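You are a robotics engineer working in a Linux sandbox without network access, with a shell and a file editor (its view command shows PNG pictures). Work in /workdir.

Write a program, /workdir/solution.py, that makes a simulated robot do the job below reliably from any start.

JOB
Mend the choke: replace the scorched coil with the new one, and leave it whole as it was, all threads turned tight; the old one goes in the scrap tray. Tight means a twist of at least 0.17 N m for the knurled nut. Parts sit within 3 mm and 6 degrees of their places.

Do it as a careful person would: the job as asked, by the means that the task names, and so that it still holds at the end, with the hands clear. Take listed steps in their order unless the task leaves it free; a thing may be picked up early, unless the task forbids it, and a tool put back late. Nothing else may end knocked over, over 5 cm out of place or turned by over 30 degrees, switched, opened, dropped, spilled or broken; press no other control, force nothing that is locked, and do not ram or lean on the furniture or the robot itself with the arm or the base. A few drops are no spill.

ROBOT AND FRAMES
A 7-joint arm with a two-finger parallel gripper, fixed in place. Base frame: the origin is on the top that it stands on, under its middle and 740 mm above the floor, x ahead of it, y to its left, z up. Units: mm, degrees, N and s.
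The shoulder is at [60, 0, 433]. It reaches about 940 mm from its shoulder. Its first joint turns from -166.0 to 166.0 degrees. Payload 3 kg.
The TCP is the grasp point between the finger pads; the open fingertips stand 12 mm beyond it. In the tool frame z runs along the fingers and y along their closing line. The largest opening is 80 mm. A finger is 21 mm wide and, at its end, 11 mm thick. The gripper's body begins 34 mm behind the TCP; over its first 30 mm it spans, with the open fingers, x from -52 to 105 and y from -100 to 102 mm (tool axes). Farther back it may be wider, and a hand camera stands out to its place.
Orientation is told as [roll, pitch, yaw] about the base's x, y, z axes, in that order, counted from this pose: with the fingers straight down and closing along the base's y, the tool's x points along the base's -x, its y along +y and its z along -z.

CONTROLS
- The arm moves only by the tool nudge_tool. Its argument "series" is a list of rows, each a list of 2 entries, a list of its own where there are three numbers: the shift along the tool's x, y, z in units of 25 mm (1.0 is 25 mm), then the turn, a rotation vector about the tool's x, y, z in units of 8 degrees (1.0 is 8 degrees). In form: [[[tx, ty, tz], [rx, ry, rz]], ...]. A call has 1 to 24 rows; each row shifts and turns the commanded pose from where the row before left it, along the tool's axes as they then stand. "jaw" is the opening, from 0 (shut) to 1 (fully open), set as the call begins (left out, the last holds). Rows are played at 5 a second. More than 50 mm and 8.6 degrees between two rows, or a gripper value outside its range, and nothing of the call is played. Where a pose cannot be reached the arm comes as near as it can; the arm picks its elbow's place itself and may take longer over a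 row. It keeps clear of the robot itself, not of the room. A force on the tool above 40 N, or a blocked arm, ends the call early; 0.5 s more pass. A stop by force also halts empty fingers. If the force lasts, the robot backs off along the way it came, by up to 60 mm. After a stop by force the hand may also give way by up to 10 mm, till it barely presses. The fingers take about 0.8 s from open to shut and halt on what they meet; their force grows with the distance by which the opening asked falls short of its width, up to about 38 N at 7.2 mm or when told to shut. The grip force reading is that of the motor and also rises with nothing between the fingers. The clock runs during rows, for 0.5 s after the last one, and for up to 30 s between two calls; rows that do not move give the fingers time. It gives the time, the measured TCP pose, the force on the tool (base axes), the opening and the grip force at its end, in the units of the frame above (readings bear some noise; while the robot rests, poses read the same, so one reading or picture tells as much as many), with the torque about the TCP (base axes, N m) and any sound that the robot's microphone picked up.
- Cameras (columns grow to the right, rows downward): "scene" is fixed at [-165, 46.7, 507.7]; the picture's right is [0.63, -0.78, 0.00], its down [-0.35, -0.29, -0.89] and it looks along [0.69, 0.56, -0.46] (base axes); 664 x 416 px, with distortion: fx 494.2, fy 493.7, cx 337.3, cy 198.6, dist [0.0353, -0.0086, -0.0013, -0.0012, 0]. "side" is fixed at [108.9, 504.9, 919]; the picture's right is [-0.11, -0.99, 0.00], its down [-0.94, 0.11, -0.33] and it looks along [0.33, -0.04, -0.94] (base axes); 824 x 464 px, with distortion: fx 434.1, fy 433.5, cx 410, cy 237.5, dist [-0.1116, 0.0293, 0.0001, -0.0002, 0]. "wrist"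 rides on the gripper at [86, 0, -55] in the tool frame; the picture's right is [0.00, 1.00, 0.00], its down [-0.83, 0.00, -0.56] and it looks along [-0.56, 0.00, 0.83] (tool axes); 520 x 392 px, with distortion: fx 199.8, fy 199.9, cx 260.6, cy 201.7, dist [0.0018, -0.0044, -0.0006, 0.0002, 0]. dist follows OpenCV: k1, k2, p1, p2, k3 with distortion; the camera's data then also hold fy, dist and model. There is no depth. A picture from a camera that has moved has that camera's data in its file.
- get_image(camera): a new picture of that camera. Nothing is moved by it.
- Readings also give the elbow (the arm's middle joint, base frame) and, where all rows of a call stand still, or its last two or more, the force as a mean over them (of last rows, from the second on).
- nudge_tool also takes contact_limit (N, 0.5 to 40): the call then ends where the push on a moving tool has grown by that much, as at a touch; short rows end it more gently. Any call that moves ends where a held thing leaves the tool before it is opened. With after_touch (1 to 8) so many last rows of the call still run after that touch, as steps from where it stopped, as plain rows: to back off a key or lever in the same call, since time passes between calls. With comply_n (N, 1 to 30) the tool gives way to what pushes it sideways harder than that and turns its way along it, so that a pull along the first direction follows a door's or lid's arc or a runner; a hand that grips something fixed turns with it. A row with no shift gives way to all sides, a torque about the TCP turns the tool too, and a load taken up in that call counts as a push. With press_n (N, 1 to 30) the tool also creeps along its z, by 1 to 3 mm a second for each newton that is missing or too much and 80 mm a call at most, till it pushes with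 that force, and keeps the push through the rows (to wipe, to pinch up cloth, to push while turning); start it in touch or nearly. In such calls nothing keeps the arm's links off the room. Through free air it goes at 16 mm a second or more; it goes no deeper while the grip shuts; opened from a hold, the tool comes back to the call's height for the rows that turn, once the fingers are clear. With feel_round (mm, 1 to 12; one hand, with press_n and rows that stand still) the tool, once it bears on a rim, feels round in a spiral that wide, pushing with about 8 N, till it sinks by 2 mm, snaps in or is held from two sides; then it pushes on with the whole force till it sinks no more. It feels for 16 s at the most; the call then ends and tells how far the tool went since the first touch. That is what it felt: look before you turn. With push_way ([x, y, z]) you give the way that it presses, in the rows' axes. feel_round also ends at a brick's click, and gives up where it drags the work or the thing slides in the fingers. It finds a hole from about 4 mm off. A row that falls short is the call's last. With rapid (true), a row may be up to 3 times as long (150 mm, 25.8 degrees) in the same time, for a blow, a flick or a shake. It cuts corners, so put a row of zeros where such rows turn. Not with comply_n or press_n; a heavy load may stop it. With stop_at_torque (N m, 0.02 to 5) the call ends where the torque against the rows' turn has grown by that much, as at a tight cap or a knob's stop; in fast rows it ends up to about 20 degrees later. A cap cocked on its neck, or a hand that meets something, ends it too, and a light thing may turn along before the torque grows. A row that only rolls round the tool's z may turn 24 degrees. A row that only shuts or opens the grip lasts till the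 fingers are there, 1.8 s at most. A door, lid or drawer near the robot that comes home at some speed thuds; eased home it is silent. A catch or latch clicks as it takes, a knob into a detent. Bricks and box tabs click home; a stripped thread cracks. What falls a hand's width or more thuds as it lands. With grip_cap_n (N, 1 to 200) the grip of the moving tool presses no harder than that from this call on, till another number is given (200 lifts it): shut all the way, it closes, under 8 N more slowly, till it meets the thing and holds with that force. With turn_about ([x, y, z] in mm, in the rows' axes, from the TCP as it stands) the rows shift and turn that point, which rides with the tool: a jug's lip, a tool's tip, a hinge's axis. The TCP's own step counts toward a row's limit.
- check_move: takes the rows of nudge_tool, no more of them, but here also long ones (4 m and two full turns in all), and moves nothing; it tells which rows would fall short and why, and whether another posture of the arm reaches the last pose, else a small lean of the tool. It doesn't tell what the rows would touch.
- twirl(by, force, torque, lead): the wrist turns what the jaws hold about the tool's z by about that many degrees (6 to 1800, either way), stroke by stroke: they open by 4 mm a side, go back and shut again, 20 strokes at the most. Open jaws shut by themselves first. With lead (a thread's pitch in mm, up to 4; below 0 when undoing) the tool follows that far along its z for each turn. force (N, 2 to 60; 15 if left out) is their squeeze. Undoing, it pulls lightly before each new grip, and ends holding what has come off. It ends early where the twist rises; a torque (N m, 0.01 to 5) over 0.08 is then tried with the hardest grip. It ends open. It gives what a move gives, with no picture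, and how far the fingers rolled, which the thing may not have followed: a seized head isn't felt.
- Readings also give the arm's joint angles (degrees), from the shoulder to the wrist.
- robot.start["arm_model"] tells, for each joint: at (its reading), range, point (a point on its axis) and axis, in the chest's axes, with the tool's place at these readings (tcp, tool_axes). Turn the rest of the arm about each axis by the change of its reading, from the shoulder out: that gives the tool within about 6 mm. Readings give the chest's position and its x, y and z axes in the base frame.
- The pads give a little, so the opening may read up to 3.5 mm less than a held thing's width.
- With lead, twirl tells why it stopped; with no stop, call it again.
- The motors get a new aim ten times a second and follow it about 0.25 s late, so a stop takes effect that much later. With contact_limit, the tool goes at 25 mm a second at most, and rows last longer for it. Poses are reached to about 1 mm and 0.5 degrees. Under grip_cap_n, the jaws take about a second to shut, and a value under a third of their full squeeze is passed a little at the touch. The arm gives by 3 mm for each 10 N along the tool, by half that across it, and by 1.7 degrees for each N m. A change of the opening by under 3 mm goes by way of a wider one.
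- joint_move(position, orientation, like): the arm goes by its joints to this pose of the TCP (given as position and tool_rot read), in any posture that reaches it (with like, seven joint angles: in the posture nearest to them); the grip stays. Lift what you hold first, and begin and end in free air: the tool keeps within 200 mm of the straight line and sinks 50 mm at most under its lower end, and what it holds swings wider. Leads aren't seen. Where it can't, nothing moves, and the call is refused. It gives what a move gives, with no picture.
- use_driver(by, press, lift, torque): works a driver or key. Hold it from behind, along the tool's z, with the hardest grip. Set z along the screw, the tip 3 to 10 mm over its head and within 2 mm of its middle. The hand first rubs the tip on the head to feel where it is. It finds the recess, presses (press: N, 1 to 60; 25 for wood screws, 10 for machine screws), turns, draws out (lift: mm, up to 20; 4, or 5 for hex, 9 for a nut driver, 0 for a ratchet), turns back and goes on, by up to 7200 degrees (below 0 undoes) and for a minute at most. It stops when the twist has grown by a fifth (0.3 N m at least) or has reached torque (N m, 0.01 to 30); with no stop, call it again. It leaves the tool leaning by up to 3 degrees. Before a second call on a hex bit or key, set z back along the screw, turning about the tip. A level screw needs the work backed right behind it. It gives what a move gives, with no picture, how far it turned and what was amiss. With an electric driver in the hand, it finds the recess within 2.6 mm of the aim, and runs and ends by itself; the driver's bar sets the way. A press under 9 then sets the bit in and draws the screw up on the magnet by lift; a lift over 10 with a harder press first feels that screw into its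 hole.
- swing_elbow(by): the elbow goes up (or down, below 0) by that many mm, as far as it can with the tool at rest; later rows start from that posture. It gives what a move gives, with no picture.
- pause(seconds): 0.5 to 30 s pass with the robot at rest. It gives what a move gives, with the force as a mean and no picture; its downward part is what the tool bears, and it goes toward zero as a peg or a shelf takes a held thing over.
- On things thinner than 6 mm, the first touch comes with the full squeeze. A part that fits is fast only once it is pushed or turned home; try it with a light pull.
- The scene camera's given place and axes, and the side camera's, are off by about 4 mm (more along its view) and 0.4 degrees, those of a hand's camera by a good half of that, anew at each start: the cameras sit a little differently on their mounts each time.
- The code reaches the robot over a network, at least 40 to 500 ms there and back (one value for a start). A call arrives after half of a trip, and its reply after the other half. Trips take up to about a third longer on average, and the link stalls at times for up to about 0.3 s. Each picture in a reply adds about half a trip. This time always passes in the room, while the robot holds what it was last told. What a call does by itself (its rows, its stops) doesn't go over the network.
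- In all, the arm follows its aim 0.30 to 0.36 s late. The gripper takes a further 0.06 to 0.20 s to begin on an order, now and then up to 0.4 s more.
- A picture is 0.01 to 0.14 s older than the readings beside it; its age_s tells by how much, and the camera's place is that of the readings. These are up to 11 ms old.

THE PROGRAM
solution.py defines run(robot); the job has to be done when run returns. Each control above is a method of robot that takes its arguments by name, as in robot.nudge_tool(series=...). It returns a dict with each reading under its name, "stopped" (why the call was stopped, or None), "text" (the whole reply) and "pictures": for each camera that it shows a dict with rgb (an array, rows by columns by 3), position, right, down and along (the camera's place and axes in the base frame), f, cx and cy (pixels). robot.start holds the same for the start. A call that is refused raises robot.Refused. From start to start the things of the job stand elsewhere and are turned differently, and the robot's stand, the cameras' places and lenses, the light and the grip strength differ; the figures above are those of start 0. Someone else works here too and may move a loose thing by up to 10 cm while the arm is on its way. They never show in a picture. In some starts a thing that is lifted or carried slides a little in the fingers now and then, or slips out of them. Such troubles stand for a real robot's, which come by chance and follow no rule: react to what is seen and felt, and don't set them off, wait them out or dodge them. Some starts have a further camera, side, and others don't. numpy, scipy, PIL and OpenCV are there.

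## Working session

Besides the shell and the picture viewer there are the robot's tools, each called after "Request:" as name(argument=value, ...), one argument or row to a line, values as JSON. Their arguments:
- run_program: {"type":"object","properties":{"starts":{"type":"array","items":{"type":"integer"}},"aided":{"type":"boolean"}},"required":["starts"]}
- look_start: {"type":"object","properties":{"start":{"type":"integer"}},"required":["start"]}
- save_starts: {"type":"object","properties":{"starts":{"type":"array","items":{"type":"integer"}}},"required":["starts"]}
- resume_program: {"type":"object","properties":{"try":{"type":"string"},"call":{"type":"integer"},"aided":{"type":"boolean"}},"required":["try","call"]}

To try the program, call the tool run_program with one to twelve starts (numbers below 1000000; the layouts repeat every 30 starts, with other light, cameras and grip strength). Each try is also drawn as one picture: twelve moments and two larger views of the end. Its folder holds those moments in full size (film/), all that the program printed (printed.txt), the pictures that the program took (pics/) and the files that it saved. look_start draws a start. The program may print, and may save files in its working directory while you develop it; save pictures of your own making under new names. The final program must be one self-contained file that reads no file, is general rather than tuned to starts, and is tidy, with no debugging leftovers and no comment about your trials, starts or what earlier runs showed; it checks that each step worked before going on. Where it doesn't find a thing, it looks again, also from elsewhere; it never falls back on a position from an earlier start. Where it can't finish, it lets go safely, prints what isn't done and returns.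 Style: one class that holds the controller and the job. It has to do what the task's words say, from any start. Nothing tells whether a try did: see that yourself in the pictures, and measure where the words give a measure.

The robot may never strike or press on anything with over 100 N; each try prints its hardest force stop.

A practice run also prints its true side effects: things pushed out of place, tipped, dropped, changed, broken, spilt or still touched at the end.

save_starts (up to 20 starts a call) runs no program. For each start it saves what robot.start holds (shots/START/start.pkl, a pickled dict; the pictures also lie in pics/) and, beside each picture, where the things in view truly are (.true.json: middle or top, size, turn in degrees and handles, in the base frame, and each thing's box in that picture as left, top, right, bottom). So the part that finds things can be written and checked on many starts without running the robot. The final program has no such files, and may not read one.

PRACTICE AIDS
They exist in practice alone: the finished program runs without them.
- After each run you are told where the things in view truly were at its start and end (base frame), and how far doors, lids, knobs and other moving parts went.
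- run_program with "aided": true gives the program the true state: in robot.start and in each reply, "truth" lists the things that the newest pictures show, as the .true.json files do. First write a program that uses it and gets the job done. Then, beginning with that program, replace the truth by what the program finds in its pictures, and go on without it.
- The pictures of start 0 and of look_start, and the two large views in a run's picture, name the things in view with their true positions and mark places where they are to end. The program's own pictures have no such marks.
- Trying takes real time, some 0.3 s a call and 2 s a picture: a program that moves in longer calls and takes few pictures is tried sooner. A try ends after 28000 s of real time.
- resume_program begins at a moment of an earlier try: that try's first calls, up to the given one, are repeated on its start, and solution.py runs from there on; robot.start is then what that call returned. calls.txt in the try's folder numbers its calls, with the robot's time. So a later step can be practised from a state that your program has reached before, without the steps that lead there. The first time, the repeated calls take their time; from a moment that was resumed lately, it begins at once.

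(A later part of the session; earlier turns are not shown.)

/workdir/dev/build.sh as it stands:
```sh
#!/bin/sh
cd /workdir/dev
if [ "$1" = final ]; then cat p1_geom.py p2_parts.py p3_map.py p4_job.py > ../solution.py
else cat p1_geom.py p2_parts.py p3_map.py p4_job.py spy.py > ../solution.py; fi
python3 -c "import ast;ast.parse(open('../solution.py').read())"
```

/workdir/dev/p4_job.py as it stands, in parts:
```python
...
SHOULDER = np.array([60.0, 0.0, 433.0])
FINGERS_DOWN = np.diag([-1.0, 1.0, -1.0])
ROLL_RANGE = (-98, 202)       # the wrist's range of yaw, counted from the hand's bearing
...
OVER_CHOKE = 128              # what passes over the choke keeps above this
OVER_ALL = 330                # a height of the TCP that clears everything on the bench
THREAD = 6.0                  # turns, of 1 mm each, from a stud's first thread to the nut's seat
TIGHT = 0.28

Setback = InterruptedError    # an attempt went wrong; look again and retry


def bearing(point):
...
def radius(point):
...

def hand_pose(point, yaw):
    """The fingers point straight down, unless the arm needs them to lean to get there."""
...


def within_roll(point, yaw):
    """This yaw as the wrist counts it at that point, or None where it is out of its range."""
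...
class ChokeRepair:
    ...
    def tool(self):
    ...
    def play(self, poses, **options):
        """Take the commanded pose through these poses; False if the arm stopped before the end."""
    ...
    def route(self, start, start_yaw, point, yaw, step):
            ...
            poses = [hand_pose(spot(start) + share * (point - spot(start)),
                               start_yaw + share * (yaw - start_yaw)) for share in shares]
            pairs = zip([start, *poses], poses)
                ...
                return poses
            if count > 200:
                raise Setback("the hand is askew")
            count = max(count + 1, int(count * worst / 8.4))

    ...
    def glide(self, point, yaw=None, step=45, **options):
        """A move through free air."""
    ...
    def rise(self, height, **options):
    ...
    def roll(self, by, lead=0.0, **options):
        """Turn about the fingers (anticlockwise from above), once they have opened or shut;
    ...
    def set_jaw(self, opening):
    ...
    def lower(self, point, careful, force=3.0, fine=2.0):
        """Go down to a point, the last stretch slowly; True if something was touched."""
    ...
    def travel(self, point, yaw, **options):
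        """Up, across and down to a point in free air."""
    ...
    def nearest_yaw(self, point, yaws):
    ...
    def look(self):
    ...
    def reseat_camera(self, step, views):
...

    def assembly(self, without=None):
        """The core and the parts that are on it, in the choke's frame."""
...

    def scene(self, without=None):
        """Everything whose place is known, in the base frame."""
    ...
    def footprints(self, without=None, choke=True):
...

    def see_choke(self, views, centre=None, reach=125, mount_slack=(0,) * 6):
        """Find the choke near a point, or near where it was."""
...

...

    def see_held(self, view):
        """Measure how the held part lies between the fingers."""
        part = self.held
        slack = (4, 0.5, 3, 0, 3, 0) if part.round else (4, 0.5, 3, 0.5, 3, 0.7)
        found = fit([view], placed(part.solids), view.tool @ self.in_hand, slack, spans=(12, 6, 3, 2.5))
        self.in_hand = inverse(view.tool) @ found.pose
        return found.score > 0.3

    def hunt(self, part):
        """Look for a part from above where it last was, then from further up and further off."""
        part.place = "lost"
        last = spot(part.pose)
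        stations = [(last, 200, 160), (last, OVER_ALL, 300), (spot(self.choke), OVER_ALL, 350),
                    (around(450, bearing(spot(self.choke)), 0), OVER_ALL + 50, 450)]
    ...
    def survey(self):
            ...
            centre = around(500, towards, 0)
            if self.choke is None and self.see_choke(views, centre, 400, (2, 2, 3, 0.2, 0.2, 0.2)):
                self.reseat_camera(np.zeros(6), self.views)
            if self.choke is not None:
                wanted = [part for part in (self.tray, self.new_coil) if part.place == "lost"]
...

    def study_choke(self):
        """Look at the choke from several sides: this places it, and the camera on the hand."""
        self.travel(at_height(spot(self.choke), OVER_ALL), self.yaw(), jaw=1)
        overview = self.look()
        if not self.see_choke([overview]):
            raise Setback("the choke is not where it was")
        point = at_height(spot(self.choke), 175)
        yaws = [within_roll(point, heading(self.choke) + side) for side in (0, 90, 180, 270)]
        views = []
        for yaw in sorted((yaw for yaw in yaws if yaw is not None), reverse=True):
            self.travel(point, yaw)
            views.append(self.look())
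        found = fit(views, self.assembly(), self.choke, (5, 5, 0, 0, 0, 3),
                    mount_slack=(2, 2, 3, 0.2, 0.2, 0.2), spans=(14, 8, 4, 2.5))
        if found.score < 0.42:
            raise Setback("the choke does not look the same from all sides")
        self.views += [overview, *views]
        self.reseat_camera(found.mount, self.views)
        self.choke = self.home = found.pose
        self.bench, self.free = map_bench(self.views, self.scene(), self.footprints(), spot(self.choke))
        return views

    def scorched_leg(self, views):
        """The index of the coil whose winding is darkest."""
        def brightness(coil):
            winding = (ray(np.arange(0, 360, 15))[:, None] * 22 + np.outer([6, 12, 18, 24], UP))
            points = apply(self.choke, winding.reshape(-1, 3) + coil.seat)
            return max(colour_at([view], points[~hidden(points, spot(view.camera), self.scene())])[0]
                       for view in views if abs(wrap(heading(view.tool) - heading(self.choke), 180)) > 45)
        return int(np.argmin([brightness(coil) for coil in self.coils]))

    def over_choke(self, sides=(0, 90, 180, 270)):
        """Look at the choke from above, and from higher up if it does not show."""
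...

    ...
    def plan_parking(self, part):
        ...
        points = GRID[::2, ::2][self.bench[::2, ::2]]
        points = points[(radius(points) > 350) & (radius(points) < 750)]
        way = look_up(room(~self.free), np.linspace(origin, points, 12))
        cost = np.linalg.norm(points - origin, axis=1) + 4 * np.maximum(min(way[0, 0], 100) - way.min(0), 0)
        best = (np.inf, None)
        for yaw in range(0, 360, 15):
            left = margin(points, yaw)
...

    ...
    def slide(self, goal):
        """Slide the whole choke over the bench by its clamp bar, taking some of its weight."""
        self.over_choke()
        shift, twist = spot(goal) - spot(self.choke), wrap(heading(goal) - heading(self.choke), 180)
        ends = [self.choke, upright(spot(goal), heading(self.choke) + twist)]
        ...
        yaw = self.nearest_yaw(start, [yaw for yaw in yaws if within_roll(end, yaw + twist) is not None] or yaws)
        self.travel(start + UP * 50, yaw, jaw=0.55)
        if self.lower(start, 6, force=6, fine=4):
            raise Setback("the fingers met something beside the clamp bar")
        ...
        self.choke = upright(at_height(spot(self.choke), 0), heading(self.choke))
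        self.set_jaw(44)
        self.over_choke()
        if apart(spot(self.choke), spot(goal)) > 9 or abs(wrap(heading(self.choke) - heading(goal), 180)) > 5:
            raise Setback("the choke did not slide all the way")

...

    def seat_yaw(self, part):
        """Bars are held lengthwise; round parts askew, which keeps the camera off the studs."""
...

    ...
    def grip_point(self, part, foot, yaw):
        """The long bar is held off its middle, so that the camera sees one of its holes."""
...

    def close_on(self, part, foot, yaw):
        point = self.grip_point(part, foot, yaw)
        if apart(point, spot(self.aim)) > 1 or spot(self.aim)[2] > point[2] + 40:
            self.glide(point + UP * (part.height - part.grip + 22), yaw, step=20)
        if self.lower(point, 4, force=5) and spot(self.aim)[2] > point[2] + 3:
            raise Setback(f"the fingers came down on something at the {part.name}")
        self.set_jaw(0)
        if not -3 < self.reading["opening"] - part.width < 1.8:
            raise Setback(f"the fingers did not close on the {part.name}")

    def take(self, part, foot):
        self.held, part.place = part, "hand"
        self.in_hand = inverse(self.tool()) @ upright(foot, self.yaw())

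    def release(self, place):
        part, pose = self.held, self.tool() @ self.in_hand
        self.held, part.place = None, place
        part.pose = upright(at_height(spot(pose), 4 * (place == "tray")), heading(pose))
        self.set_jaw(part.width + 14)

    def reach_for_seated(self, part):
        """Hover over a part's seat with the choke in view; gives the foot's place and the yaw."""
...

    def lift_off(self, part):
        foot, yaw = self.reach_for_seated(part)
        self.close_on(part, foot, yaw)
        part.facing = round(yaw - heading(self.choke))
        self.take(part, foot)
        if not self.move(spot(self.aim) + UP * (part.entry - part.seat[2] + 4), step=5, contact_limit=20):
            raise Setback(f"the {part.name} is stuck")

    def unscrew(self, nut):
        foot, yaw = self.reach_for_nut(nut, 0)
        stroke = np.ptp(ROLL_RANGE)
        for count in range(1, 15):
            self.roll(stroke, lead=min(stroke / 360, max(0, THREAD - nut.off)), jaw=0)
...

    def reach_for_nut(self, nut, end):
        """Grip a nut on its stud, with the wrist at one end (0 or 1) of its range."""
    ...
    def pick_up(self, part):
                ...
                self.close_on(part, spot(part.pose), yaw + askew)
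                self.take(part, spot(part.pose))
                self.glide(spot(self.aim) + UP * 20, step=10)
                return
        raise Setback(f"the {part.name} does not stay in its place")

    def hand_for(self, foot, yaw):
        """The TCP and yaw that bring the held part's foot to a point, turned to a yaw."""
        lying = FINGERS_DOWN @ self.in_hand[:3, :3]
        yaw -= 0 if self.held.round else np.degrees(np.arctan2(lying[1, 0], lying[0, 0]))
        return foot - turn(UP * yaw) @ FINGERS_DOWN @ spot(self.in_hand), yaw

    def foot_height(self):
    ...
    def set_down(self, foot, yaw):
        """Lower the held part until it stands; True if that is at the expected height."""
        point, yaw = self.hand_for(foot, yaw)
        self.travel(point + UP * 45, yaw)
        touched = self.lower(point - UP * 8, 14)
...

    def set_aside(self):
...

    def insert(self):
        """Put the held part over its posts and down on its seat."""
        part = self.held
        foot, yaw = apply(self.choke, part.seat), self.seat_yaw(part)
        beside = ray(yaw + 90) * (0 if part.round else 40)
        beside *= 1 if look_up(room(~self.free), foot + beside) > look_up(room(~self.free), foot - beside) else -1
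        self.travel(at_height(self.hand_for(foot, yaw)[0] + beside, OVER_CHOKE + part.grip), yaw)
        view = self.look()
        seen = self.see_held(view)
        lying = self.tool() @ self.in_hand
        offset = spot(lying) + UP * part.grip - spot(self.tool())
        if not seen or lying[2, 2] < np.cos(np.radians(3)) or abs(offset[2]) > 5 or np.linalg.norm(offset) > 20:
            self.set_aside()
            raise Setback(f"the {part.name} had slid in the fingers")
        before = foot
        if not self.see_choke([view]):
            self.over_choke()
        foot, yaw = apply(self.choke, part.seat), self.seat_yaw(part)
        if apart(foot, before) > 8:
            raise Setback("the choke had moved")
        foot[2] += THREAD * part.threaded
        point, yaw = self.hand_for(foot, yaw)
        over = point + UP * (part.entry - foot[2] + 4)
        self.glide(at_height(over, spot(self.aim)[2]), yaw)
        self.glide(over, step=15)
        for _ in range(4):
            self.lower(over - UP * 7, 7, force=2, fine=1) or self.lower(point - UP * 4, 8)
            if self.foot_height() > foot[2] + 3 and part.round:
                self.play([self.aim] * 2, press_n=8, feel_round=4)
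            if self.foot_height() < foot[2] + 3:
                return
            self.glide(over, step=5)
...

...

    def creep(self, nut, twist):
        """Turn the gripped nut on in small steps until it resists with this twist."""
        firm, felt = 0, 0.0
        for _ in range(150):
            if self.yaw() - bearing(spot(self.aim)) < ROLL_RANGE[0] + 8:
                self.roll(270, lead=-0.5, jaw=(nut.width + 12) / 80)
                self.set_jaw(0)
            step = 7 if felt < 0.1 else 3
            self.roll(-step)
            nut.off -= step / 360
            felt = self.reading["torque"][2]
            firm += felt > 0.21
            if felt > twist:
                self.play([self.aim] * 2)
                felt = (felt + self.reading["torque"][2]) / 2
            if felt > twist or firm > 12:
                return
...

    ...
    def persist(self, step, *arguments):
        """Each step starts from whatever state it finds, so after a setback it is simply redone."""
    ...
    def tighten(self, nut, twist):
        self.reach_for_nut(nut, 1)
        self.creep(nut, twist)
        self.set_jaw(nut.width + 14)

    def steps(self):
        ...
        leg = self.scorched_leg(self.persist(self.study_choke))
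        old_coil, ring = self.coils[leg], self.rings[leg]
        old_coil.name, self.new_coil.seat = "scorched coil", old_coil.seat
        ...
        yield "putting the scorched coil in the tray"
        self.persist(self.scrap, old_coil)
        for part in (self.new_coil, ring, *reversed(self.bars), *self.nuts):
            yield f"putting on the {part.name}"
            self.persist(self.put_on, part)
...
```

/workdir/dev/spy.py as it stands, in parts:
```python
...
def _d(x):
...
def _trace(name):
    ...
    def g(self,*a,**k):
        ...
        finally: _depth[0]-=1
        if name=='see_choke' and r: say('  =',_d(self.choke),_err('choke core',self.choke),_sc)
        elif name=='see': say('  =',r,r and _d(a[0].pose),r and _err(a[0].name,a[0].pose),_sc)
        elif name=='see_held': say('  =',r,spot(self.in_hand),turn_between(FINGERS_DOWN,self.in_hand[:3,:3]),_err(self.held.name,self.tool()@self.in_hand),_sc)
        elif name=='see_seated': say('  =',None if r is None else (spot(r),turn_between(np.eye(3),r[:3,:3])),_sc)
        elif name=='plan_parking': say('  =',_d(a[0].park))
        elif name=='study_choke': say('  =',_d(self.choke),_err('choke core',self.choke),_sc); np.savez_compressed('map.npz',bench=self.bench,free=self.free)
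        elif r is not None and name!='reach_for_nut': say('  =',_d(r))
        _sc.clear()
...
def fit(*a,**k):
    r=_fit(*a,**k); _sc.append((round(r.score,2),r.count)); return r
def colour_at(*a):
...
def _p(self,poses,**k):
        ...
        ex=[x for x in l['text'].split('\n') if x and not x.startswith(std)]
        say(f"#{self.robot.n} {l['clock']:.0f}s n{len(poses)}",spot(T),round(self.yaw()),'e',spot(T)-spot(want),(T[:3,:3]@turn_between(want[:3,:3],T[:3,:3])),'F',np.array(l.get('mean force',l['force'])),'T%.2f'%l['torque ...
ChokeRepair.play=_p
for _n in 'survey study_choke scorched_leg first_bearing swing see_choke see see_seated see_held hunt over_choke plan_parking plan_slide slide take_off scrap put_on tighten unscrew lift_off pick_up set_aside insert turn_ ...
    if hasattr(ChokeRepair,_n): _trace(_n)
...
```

View /tmp/a.png

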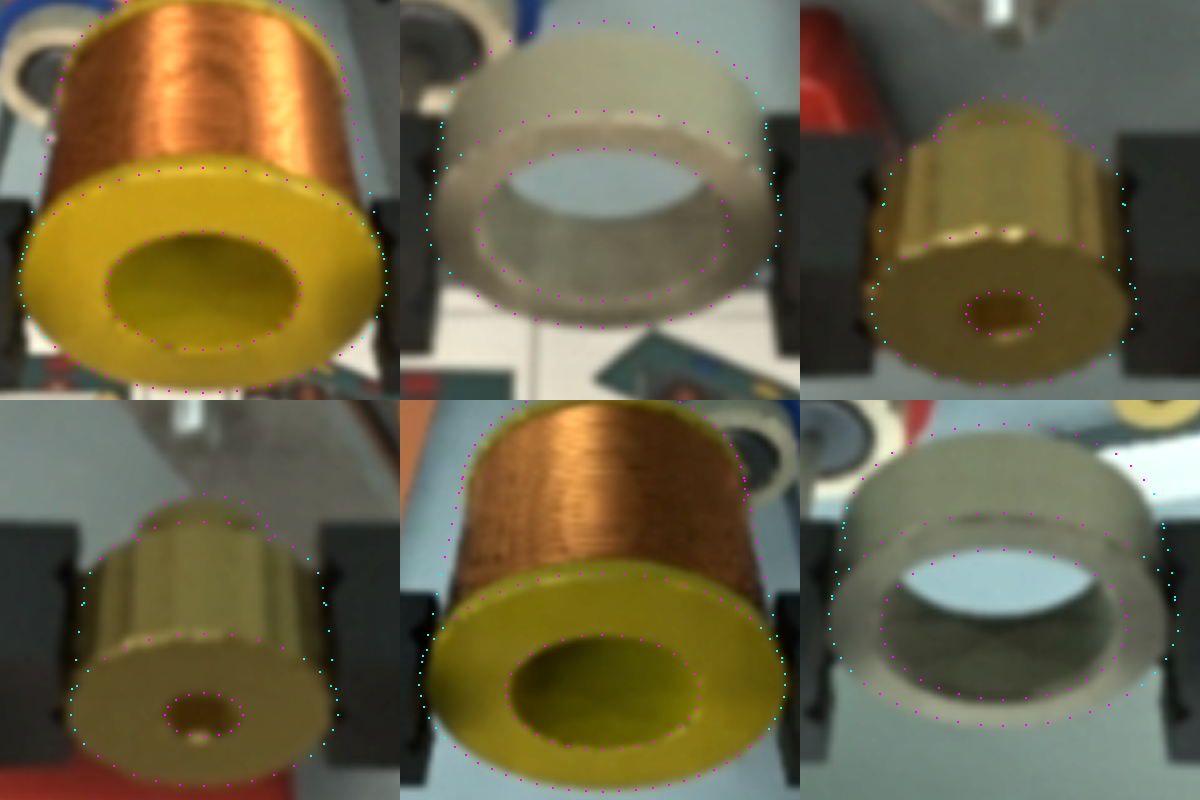

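```bash
cd /workdir && cat > /tmp/ed.py <<'E'
import re
p='/workdir/dev/p4_job.py'; s=open(p).read()
def sub(a,b,n=1):
    global s
    assert s.count(a)>=1,('missing',a)
    assert n!=1 or s.count(a)==1,('many',a)
    s=s.replace(a,b)
def meth(name,new,ind='    '):
    """replace a whole def"""
    global s
    m=re.search(r'^'+ind+r'def '+name+r'\(.*?(?=^'+ind+r'(def |class |# -)|^\S|\Z)',s,re.S|re.M)
    assert m,name
    tail=re.search(r'\n*\Z',m.group(0)).group(0)
    s=s[:m.start()]+(new.strip('\n')+tail if new else '')+s[m.end():]
def save(): open(p,'w').write(s)
E
cp /tmp/ed.py dev/ed.py; cat > /tmp/e1.py <<'E'
exec(open('/workdir/dev/ed.py').read())
meth('hand_pose','''
def hand_pose(point, yaw, slant=FINGERS_DOWN):
    """The hand with the axes slant turned by yaw; it leans only if the arm needs that to get there."""
    axes, outward = turn(UP * yaw) @ slant, bearing(point)
    extras = np.arange(-45, 45.1, 0.5)
    leans = np.radians(extras) - np.arcsin(axes[:, 2] @ ray(outward))
    wrist = np.hypot(radius(point) + 207 * np.sin(leans) - 88 * np.cos(leans),
                     point[2] - SHOULDER[2] + 207 * np.cos(leans) + 88 * np.sin(leans))
    extra = extras[np.argmin(np.abs(extras) + 60 * np.abs(wrist - wrist.clip(225, 710)))]
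    return frame(point, turn(ray(outward + 90) * extra) @ axes)
''','')
meth('yaw','''
    def slant(self):
        """The hand's axes at yaw 0: those that keep a held part upright."""
        return self.in_hand[:3, :3].T if self.held else FINGERS_DOWN

    def yaw(self):
        """The commanded yaw, counted without jumps over the wrist's whole range."""
        axes = self.aim[:3, :3] @ self.slant().T
        exact = np.degrees(np.arctan2(axes[1, 0] - axes[0, 1], axes[0, 0] + axes[1, 1]))
        rough = bearing(self.reading["position"]) - self.reading["joint angles"][6]
        return float(rough + wrap(exact - rough))
''')
sub('''start_yaw + share * (yaw - start_yaw)) for share in shares]''','''start_yaw + share * (yaw - start_yaw), self.slant())
                     for share in shares]''')
sub('''            if count > 200:
                raise Setback("the hand is askew")
''','''            if count > 200:
                raise Setback("the hand is askew")
''')
meth('see_choke','''
    def held_body(self, view):
        return placed(self.held.solids, view.tool @ self.in_hand) if self.held else []

    def search_choke(self, views, centre, reach, mount_slack=(0,) * 6):
        """The best fit of the choke within reach of a point, or None if there is no good one."""
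        body = self.assembly()
        poses = candidates(views, body, centre, reach, 3, range(0, 180, 3), 3)
        if self.choke is not None:
            facing = heading(self.choke)
            poses = [self.choke] + [upright(spot(pose), facing + wrap(heading(pose) - facing, 180))
                                    for pose in poses]
        fits = [fit(views, body, pose, (5, 5, 0, 0, 0, 3), self.held_body(views[0]), mount_slack)
                for pose in poses]
        best = max(fits, key=lambda found: found.score + 0.03 * (found is fits[0]))
        return best if best.score > 0.38 and best.count > 250 else None

    def check_choke(self, view):
        """A setback, and a new study, if the picture does not show the choke where it was."""
        found = self.search_choke([view], spot(self.choke), 125)
        if found is None or np.abs(apply(inverse(self.choke) @ found.pose, STUD_FEET) - STUD_FEET).max() > 2.5:
            self.study_choke()
            raise Setback("the choke was not where it had been")
''')
meth('see_held','''
    def see_held(self, view):
        """Whether the held part shows between the fingers; if it has slid, note how it lies now."""
        part, expected = self.held, view.tool @ self.in_hand
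        slack = (4, 0.3, 3, 0, 3, 0) if part.round else (4, 0.3, 3, 0, 3, 0.4)
        found = fit([view], placed(part.solids), expected, slack, spans=(12, 6, 3, 2.5))
        shift = spot(found.pose) - spot(expected)
        sight = spot(expected) - spot(view.camera)
        across = np.linalg.norm(np.cross(shift, sight)) / np.linalg.norm(sight)
        if not part.round or across > 1.2 or np.linalg.norm(shift) > 6:
            self.in_hand = inverse(view.tool) @ found.pose
        return found.score > 0.3
''')
sub('''            if self.choke is None and self.see_choke(views, centre, 400, (2, 2, 3, 0.2, 0.2, 0.2)):
                self.reseat_camera(np.zeros(6), self.views)
''','''            found = self.choke is None and self.search_choke(views, centre, 400, MOUNT_SLACK)
            if found:
                self.choke = found.pose
                self.reseat_camera(found.mount, self.views)
''')
meth('study_choke','''
    def study_choke(self):
        """Look at the choke from above and then from several sides: this places it, and the camera
        on the hand.  Parts that were put back may sit a little off, so they are left out."""
        for side in (0, 180, 90):
            point = at_height(spot(self.choke), OVER_ALL)
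            self.travel(point, self.nearest_yaw(point, [self.yaw() + side, self.yaw() + side + 70]))
            overview = self.look()
            found = self.search_choke([overview], spot(self.choke), 200)
            if found:
                break
        else:
            raise Setback("the choke is not where it was")
        self.choke, point = found.pose, at_height(spot(found.pose), 175)
        yaws = [within_roll(point, heading(self.choke) + side) for side in (0, 90, 180, 270)]
        yaws = sorted(yaw for yaw in yaws if yaw is not None)
        views = []
        for yaw in yaws[::1 if self.yaw() < np.mean(yaws) else -1]:
            self.travel(point, yaw)
            views.append(self.look())
        put_back = [part for part in self.parts if part.pose is not None]
        covers = [(self.choke @ frame(part.seat), solid) for part in put_back
                  if part.place == "seat" for solid in part.solids]
        found = fit(views, self.assembly(*put_back), self.choke, (5, 5, 0, 0, 0, 3), covers,
                    MOUNT_SLACK, spans=(14, 8, 4, 2.5))
        if found.score < 0.42:
            raise Setback("the choke does not look the same from all sides")
        self.choke = found.pose
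        self.views += [overview, *views]
        self.reseat_camera(found.mount, self.views)
        return views
''')
meth('over_choke','')
meth('assembly','''
    def assembly(self, *without):
        """The core and the parts that are on it, in the choke's frame."""
        seated = [part for part in self.parts
                  if part.place == "seat" and not any(part is other for other in without)]
        return placed(CORE) + [(frame(part.seat), solid) for part in seated for solid in part.solids]
''')
sub('''TIGHT = 0.28
''','''TIGHT = 0.27
MOUNT_SLACK = (2, 2, 3, 0.2, 0.2, 0.2)
STUD_FEET = np.array([[x, 0, 0] for x in STUDS])
''')
sub('''        self.over_choke()
        shift, twist''','''        shift, twist''')
sub('''        self.travel(start + UP * 50, yaw, jaw=0.55)
''','''        self.travel(at_height(start, 160), yaw, jaw=0.55)
        self.check_choke(self.look())
        self.glide(start + UP * 30, step=20)
''')
sub('''        self.set_jaw(44)
        self.over_choke()
''','''        self.set_jaw(44)
        self.rise(160)
        self.study_choke()
''')
sub('''(radius(points) > 350) & (radius(points) < 750)]''','''(radius(points) > 330) & (radius(points) < 770)]''')
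sub('''        best = (np.inf, None)
        for yaw in range(0, 360, 15):''','''        cost += 3 * np.maximum(radius(points) - 680, 0)
        best = (np.inf, None)
        for yaw in range(0, 360, 15):''')
meth('close_on','''
    def close_on(self, part, foot, yaw):
        """Go down round a part and grip it; a leaning hand stays high enough for its lower finger."""
        point = self.grip_point(part, foot, yaw)
        tips = hand_pose(point, yaw)[2, :2]
        point[2] = max(point[2], foot[2] + 13.5 + np.abs(tips) @ [10, part.width / 2 + 16])
        self.glide(point + UP * (part.height - part.grip + 22), yaw, step=20)
        if self.lower(point, 4, force=5) and spot(self.aim)[2] > point[2] + 3:
            raise Setback(f"the fingers came down on something at the {part.name}")
        self.set_jaw(0)
        if not -3 < self.reading["opening"] - part.width < 1.8:
            raise Setback(f"the fingers did not close on the {part.name}")
''')
meth('take','''
    def take(self, part, foot):
        """The pads centre and square the part; it keeps only its place along them and its pitch."""
        lying = inverse(self.tool()) @ frame(foot)
        pitch = np.degrees(np.arctan2(-lying[0, 2], -lying[2, 2]))
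        self.held, part.place = part, "hand"
        self.in_hand = frame(spot(lying) * [1, 0, 1], turn([0, pitch, 0]) @ FINGERS_DOWN)
''')
meth('reach_for_seated','''
    def reach_for_seated(self, part, yaw):
        """Hover over a part on the choke, check that all is in place, and grip it."""
        foot = apply(self.choke, part.seat + UP * part.off)
        self.travel(at_height(self.grip_point(part, foot, yaw), 160), yaw, jaw=(part.width + 14) / 80)
        self.check_choke(self.look())
        self.close_on(part, foot, yaw)
        return foot
''')
sub('''        foot, yaw = self.reach_for_seated(part)
        self.close_on(part, foot, yaw)
        part.facing = round(yaw - heading(self.choke))
        self.take(part, foot)
''','''        yaw = self.seat_yaw(part)
        self.take(part, self.reach_for_seated(part, yaw))
        part.facing = round(yaw - heading(self.choke))
''')
sub('''        foot, yaw = self.reach_for_nut(nut, 0)
        stroke = np.ptp(ROLL_RANGE)
''','''        yaw, stroke = self.nut_yaw(nut, 0), np.ptp(ROLL_RANGE)
        foot = self.reach_for_seated(nut, yaw)
''')
meth('reach_for_nut','')
meth('seat_yaw','''
    def nut_yaw(self, nut, end):
        """The yaw at a nut with the wrist at one end (0 or 1) of its range."""
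        return float(bearing(apply(self.choke, nut.seat)) + ROLL_RANGE[end])

    def seat_yaw(self, part):
        """Bars are held lengthwise; round parts askew, which keeps the camera off the studs."""
        if part.threaded:
            return self.nut_yaw(part, 1)
        point = apply(self.choke, part.seat)
        sides = (35, 145, 215, 325) if part.round else (0, 180)
        if part.facing is not None and within_roll(point, heading(self.choke) + part.facing) is not None:
            sides = [part.facing]
        return self.nearest_yaw(point, heading(self.choke) + np.array(sides))
''')
sub('''                self.take(part, spot(part.pose))
                self.glide(spot(self.aim) + UP * 20, step=10)
''','''                self.take(part, spot(part.pose))
                self.see_held(self.look())
                self.glide(spot(self.aim) + UP * 20, step=10)
''')
meth('hand_for','''
    def hand_for(self, foot, yaw):
        """The TCP that brings the held part's foot to a point, turned to a yaw."""
        return spot(upright(foot, yaw) @ inverse(self.in_hand))
''')
sub('''        point, yaw = self.hand_for(foot, yaw)
        self.travel(point + UP * 45, yaw)''','''        point = self.hand_for(foot, yaw)
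        self.travel(point + UP * 45, yaw)''')
meth('insert','''
    def insert(self):
        """Put the held part over its posts and down on its seat."""
        part, yaw = self.held, self.seat_yaw(self.held)
        foot = apply(self.choke, part.seat + UP * THREAD * part.threaded)
        beside = ray(yaw + 90) * (0 if part.round else 40)
        beside *= 1 if look_up(room(~self.free), foot + beside) > look_up(room(~self.free), foot - beside) else -1
        self.travel(at_height(self.hand_for(foot, yaw) + beside, OVER_CHOKE + part.grip), yaw)
        view = self.look()
        seen = self.see_held(view)
        offset = self.hand_for(foot, yaw) - self.grip_point(part, foot, yaw)
        if not seen or self.in_hand[2, 2] > -np.cos(np.radians(3)) or np.abs(offset).max() > 6:
            self.set_aside()
            raise Setback(f"the {part.name} had slid in the fingers")
        self.check_choke(view)
        self.glide(at_height(self.hand_for(foot, yaw), spot(self.aim)[2]), yaw)
        for along, across, twist in ATTEMPTS[:3 if part.round else None]:
            point = self.hand_for(foot + ray(yaw) * along + ray(yaw + 90) * across, yaw + twist)
            over = point + UP * (part.entry - foot[2] + 4)
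            self.glide(over, yaw + twist, step=15)
            if not self.lower(over - UP * 9, 9, force=2, fine=1) or self.foot_height() < part.entry - 2.5:
                self.lower(point - UP * 5, 9, force=6)
            if self.foot_height() > foot[2] + 3 and part.round:
                self.play([self.aim] * 2, press_n=8, feel_round=4)
            if self.foot_height() < foot[2] + 3:
                return
            self.glide(at_height(spot(self.aim), over[2]), step=5)
        self.set_aside()
        self.study_choke()
        raise Setback(f"the {part.name} does not go over its posts")
''')
sub('''
Setback = Int''','''ATTEMPTS = [(0, 0, 0), (0, 0, 0), (0, 0, 0.5), (0, 0, -0.5),    # along, across, twist
            (1, 0, 0), (-1, 0, 0), (0, 1, 0), (0, -1, 0)]

Setback = Int''')
meth('creep','''
    def creep(self, nut, twist):
        """Turn the gripped nut on in small steps until it has twice resisted with this twist, or
        until the pads only slip on it."""
        felt = [0.0]
        while sum(np.array(felt) > twist) < 2 and sum(np.array(felt) > 0.21) < 14:
            if len(felt) > 150:
                raise RuntimeError("a nut does not get tight")
            if self.yaw() - bearing(spot(self.aim)) < ROLL_RANGE[0] + 8:
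                self.roll(270, lead=-0.5, jaw=(nut.width + 12) / 80)
                self.set_jaw(0)
            step = 7 if felt[-1] < 0.1 else 3
            self.roll(-step)
            nut.off = max(nut.off - step / 360, 0)
            felt.append(self.reading["torque"][2])
''')
sub('''        self.reach_for_nut(nut, 1)
''','''        self.reach_for_seated(nut, self.nut_yaw(nut, 1))
''')
sub('''        old_coil, ring = self.coils''','''        self.home = self.choke
        self.bench, self.free = map_bench(self.views, self.scene(), self.footprints(), spot(self.choke))
        old_coil, ring = self.coils''')
sub('''        self.persist(self.scrap, old_coil)
''','''        self.persist(self.scrap, old_coil)
        self.persist(self.study_choke)
''')
save()
p='/workdir/dev/spy.py'; s=open(p).read()
sub('''        if name=='see_choke' and r: say('  =',_d(self.choke),_err('choke core',self.choke),_sc)''','''        if name=='search_choke': say('  =',r and _d(r.pose),r and _err('choke core',r.pose),_sc)''')
sub('''_sc); np.savez_compressed('map.npz',bench=self.bench,free=self.free)''','''_sc)
        elif name=='bring_in_reach': np.savez_compressed('map.npz',bench=self.bench,free=self.free)''')
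sub("name!='reach_for_nut'","name!='reach_for_seated'")
sub("swing see_choke","swing bring_in_reach search_choke")
sub("creep reach_for_nut","creep")
sub("round(self.yaw())","round(self.yaw(),1)")
sub("""turn_between(FINGERS_DOWN,self.in_hand[:3,:3]),_err(self.held.name,self.tool()@self.in_hand),_sc)""","""turn_between(FINGERS_DOWN,self.in_hand[:3,:3]),'raw',spot(inverse(self.tool())@_lf[0].pose),_err(self.held.name,self.tool()@self.in_hand),_sc)""")
sub("r=_fit(*a,**k);","r=_lf[0]=_fit(*a,**k);")
sub("_sc=[];","_sc=[]; _lf=[0];")
save()
E
python3 /tmp/e1.py && dev/build.sh && grep -n "over_choke\|see_choke\|reach_for_nut" dev/p4_job.py
cat > dev/s.sh <<'E'
#!/bin/sh
# summary of runs: s.sh 013
for d in runs/$1_start*; do echo "== $d $(tail -1 $d/log.txt | cut -c1-9) $(grep -c 'press_n' $d/log.txt) feel; $(cat $d/printed.txt | tr '\n' ' ' | cut -c1-200)"; grep -n '!!' $d/log.txt | sed 's/InterruptedError //; s/  */ /g' | cut -c1-130 | head -${2:-8}; done
E
chmod +x dev/s.sh; python3 - <<'E'
exec(open('/workdir/solution.py').read())
# sanity: pitch convention of take() and lean in hand_pose
P=hand_pose(np.array([880.,0,14]),0); print(P.round(2))
lying=inverse(P)@frame([880,0,0]); pitch=np.degrees(np.arctan2(-lying[0,2],-lying[2,2]))
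ih=frame(spot(lying),turn([0,pitch,0])@FINGERS_DOWN); print((P@ih).round(2)); print(hand_pose(np.array([880.,0,14]),0,ih[:3,:3].T).round(2))
E
```

```text
[[ -0.9   0.    0.4 880. ]
 [ -0.    1.   -0.    0. ]
 [ -0.4  -0.   -0.9  14. ]
 [  0.    0.    0.    1. ]]
[[  1.   0.   0. 880.]
 [ -0.   1.   0.   0.]
 [  0.  -0.   1.   0.]
 [  0.   0.   0.   1.]]
[[ -0.9   0.    0.4 880. ]
 [  0.    1.    0.    0. ]
 [ -0.4   0.   -0.9  14. ]
 [  0.    0.    0.    1. ]]
```

```bash
cd /workdir && sed -i 's/(radius(points) < 770)\]/(radius(points) < 750)]/; s/radius(points) - 680/radius(points) - 660/' dev/p4_job.py && dev/build.sh
```

```text
(no output)
```

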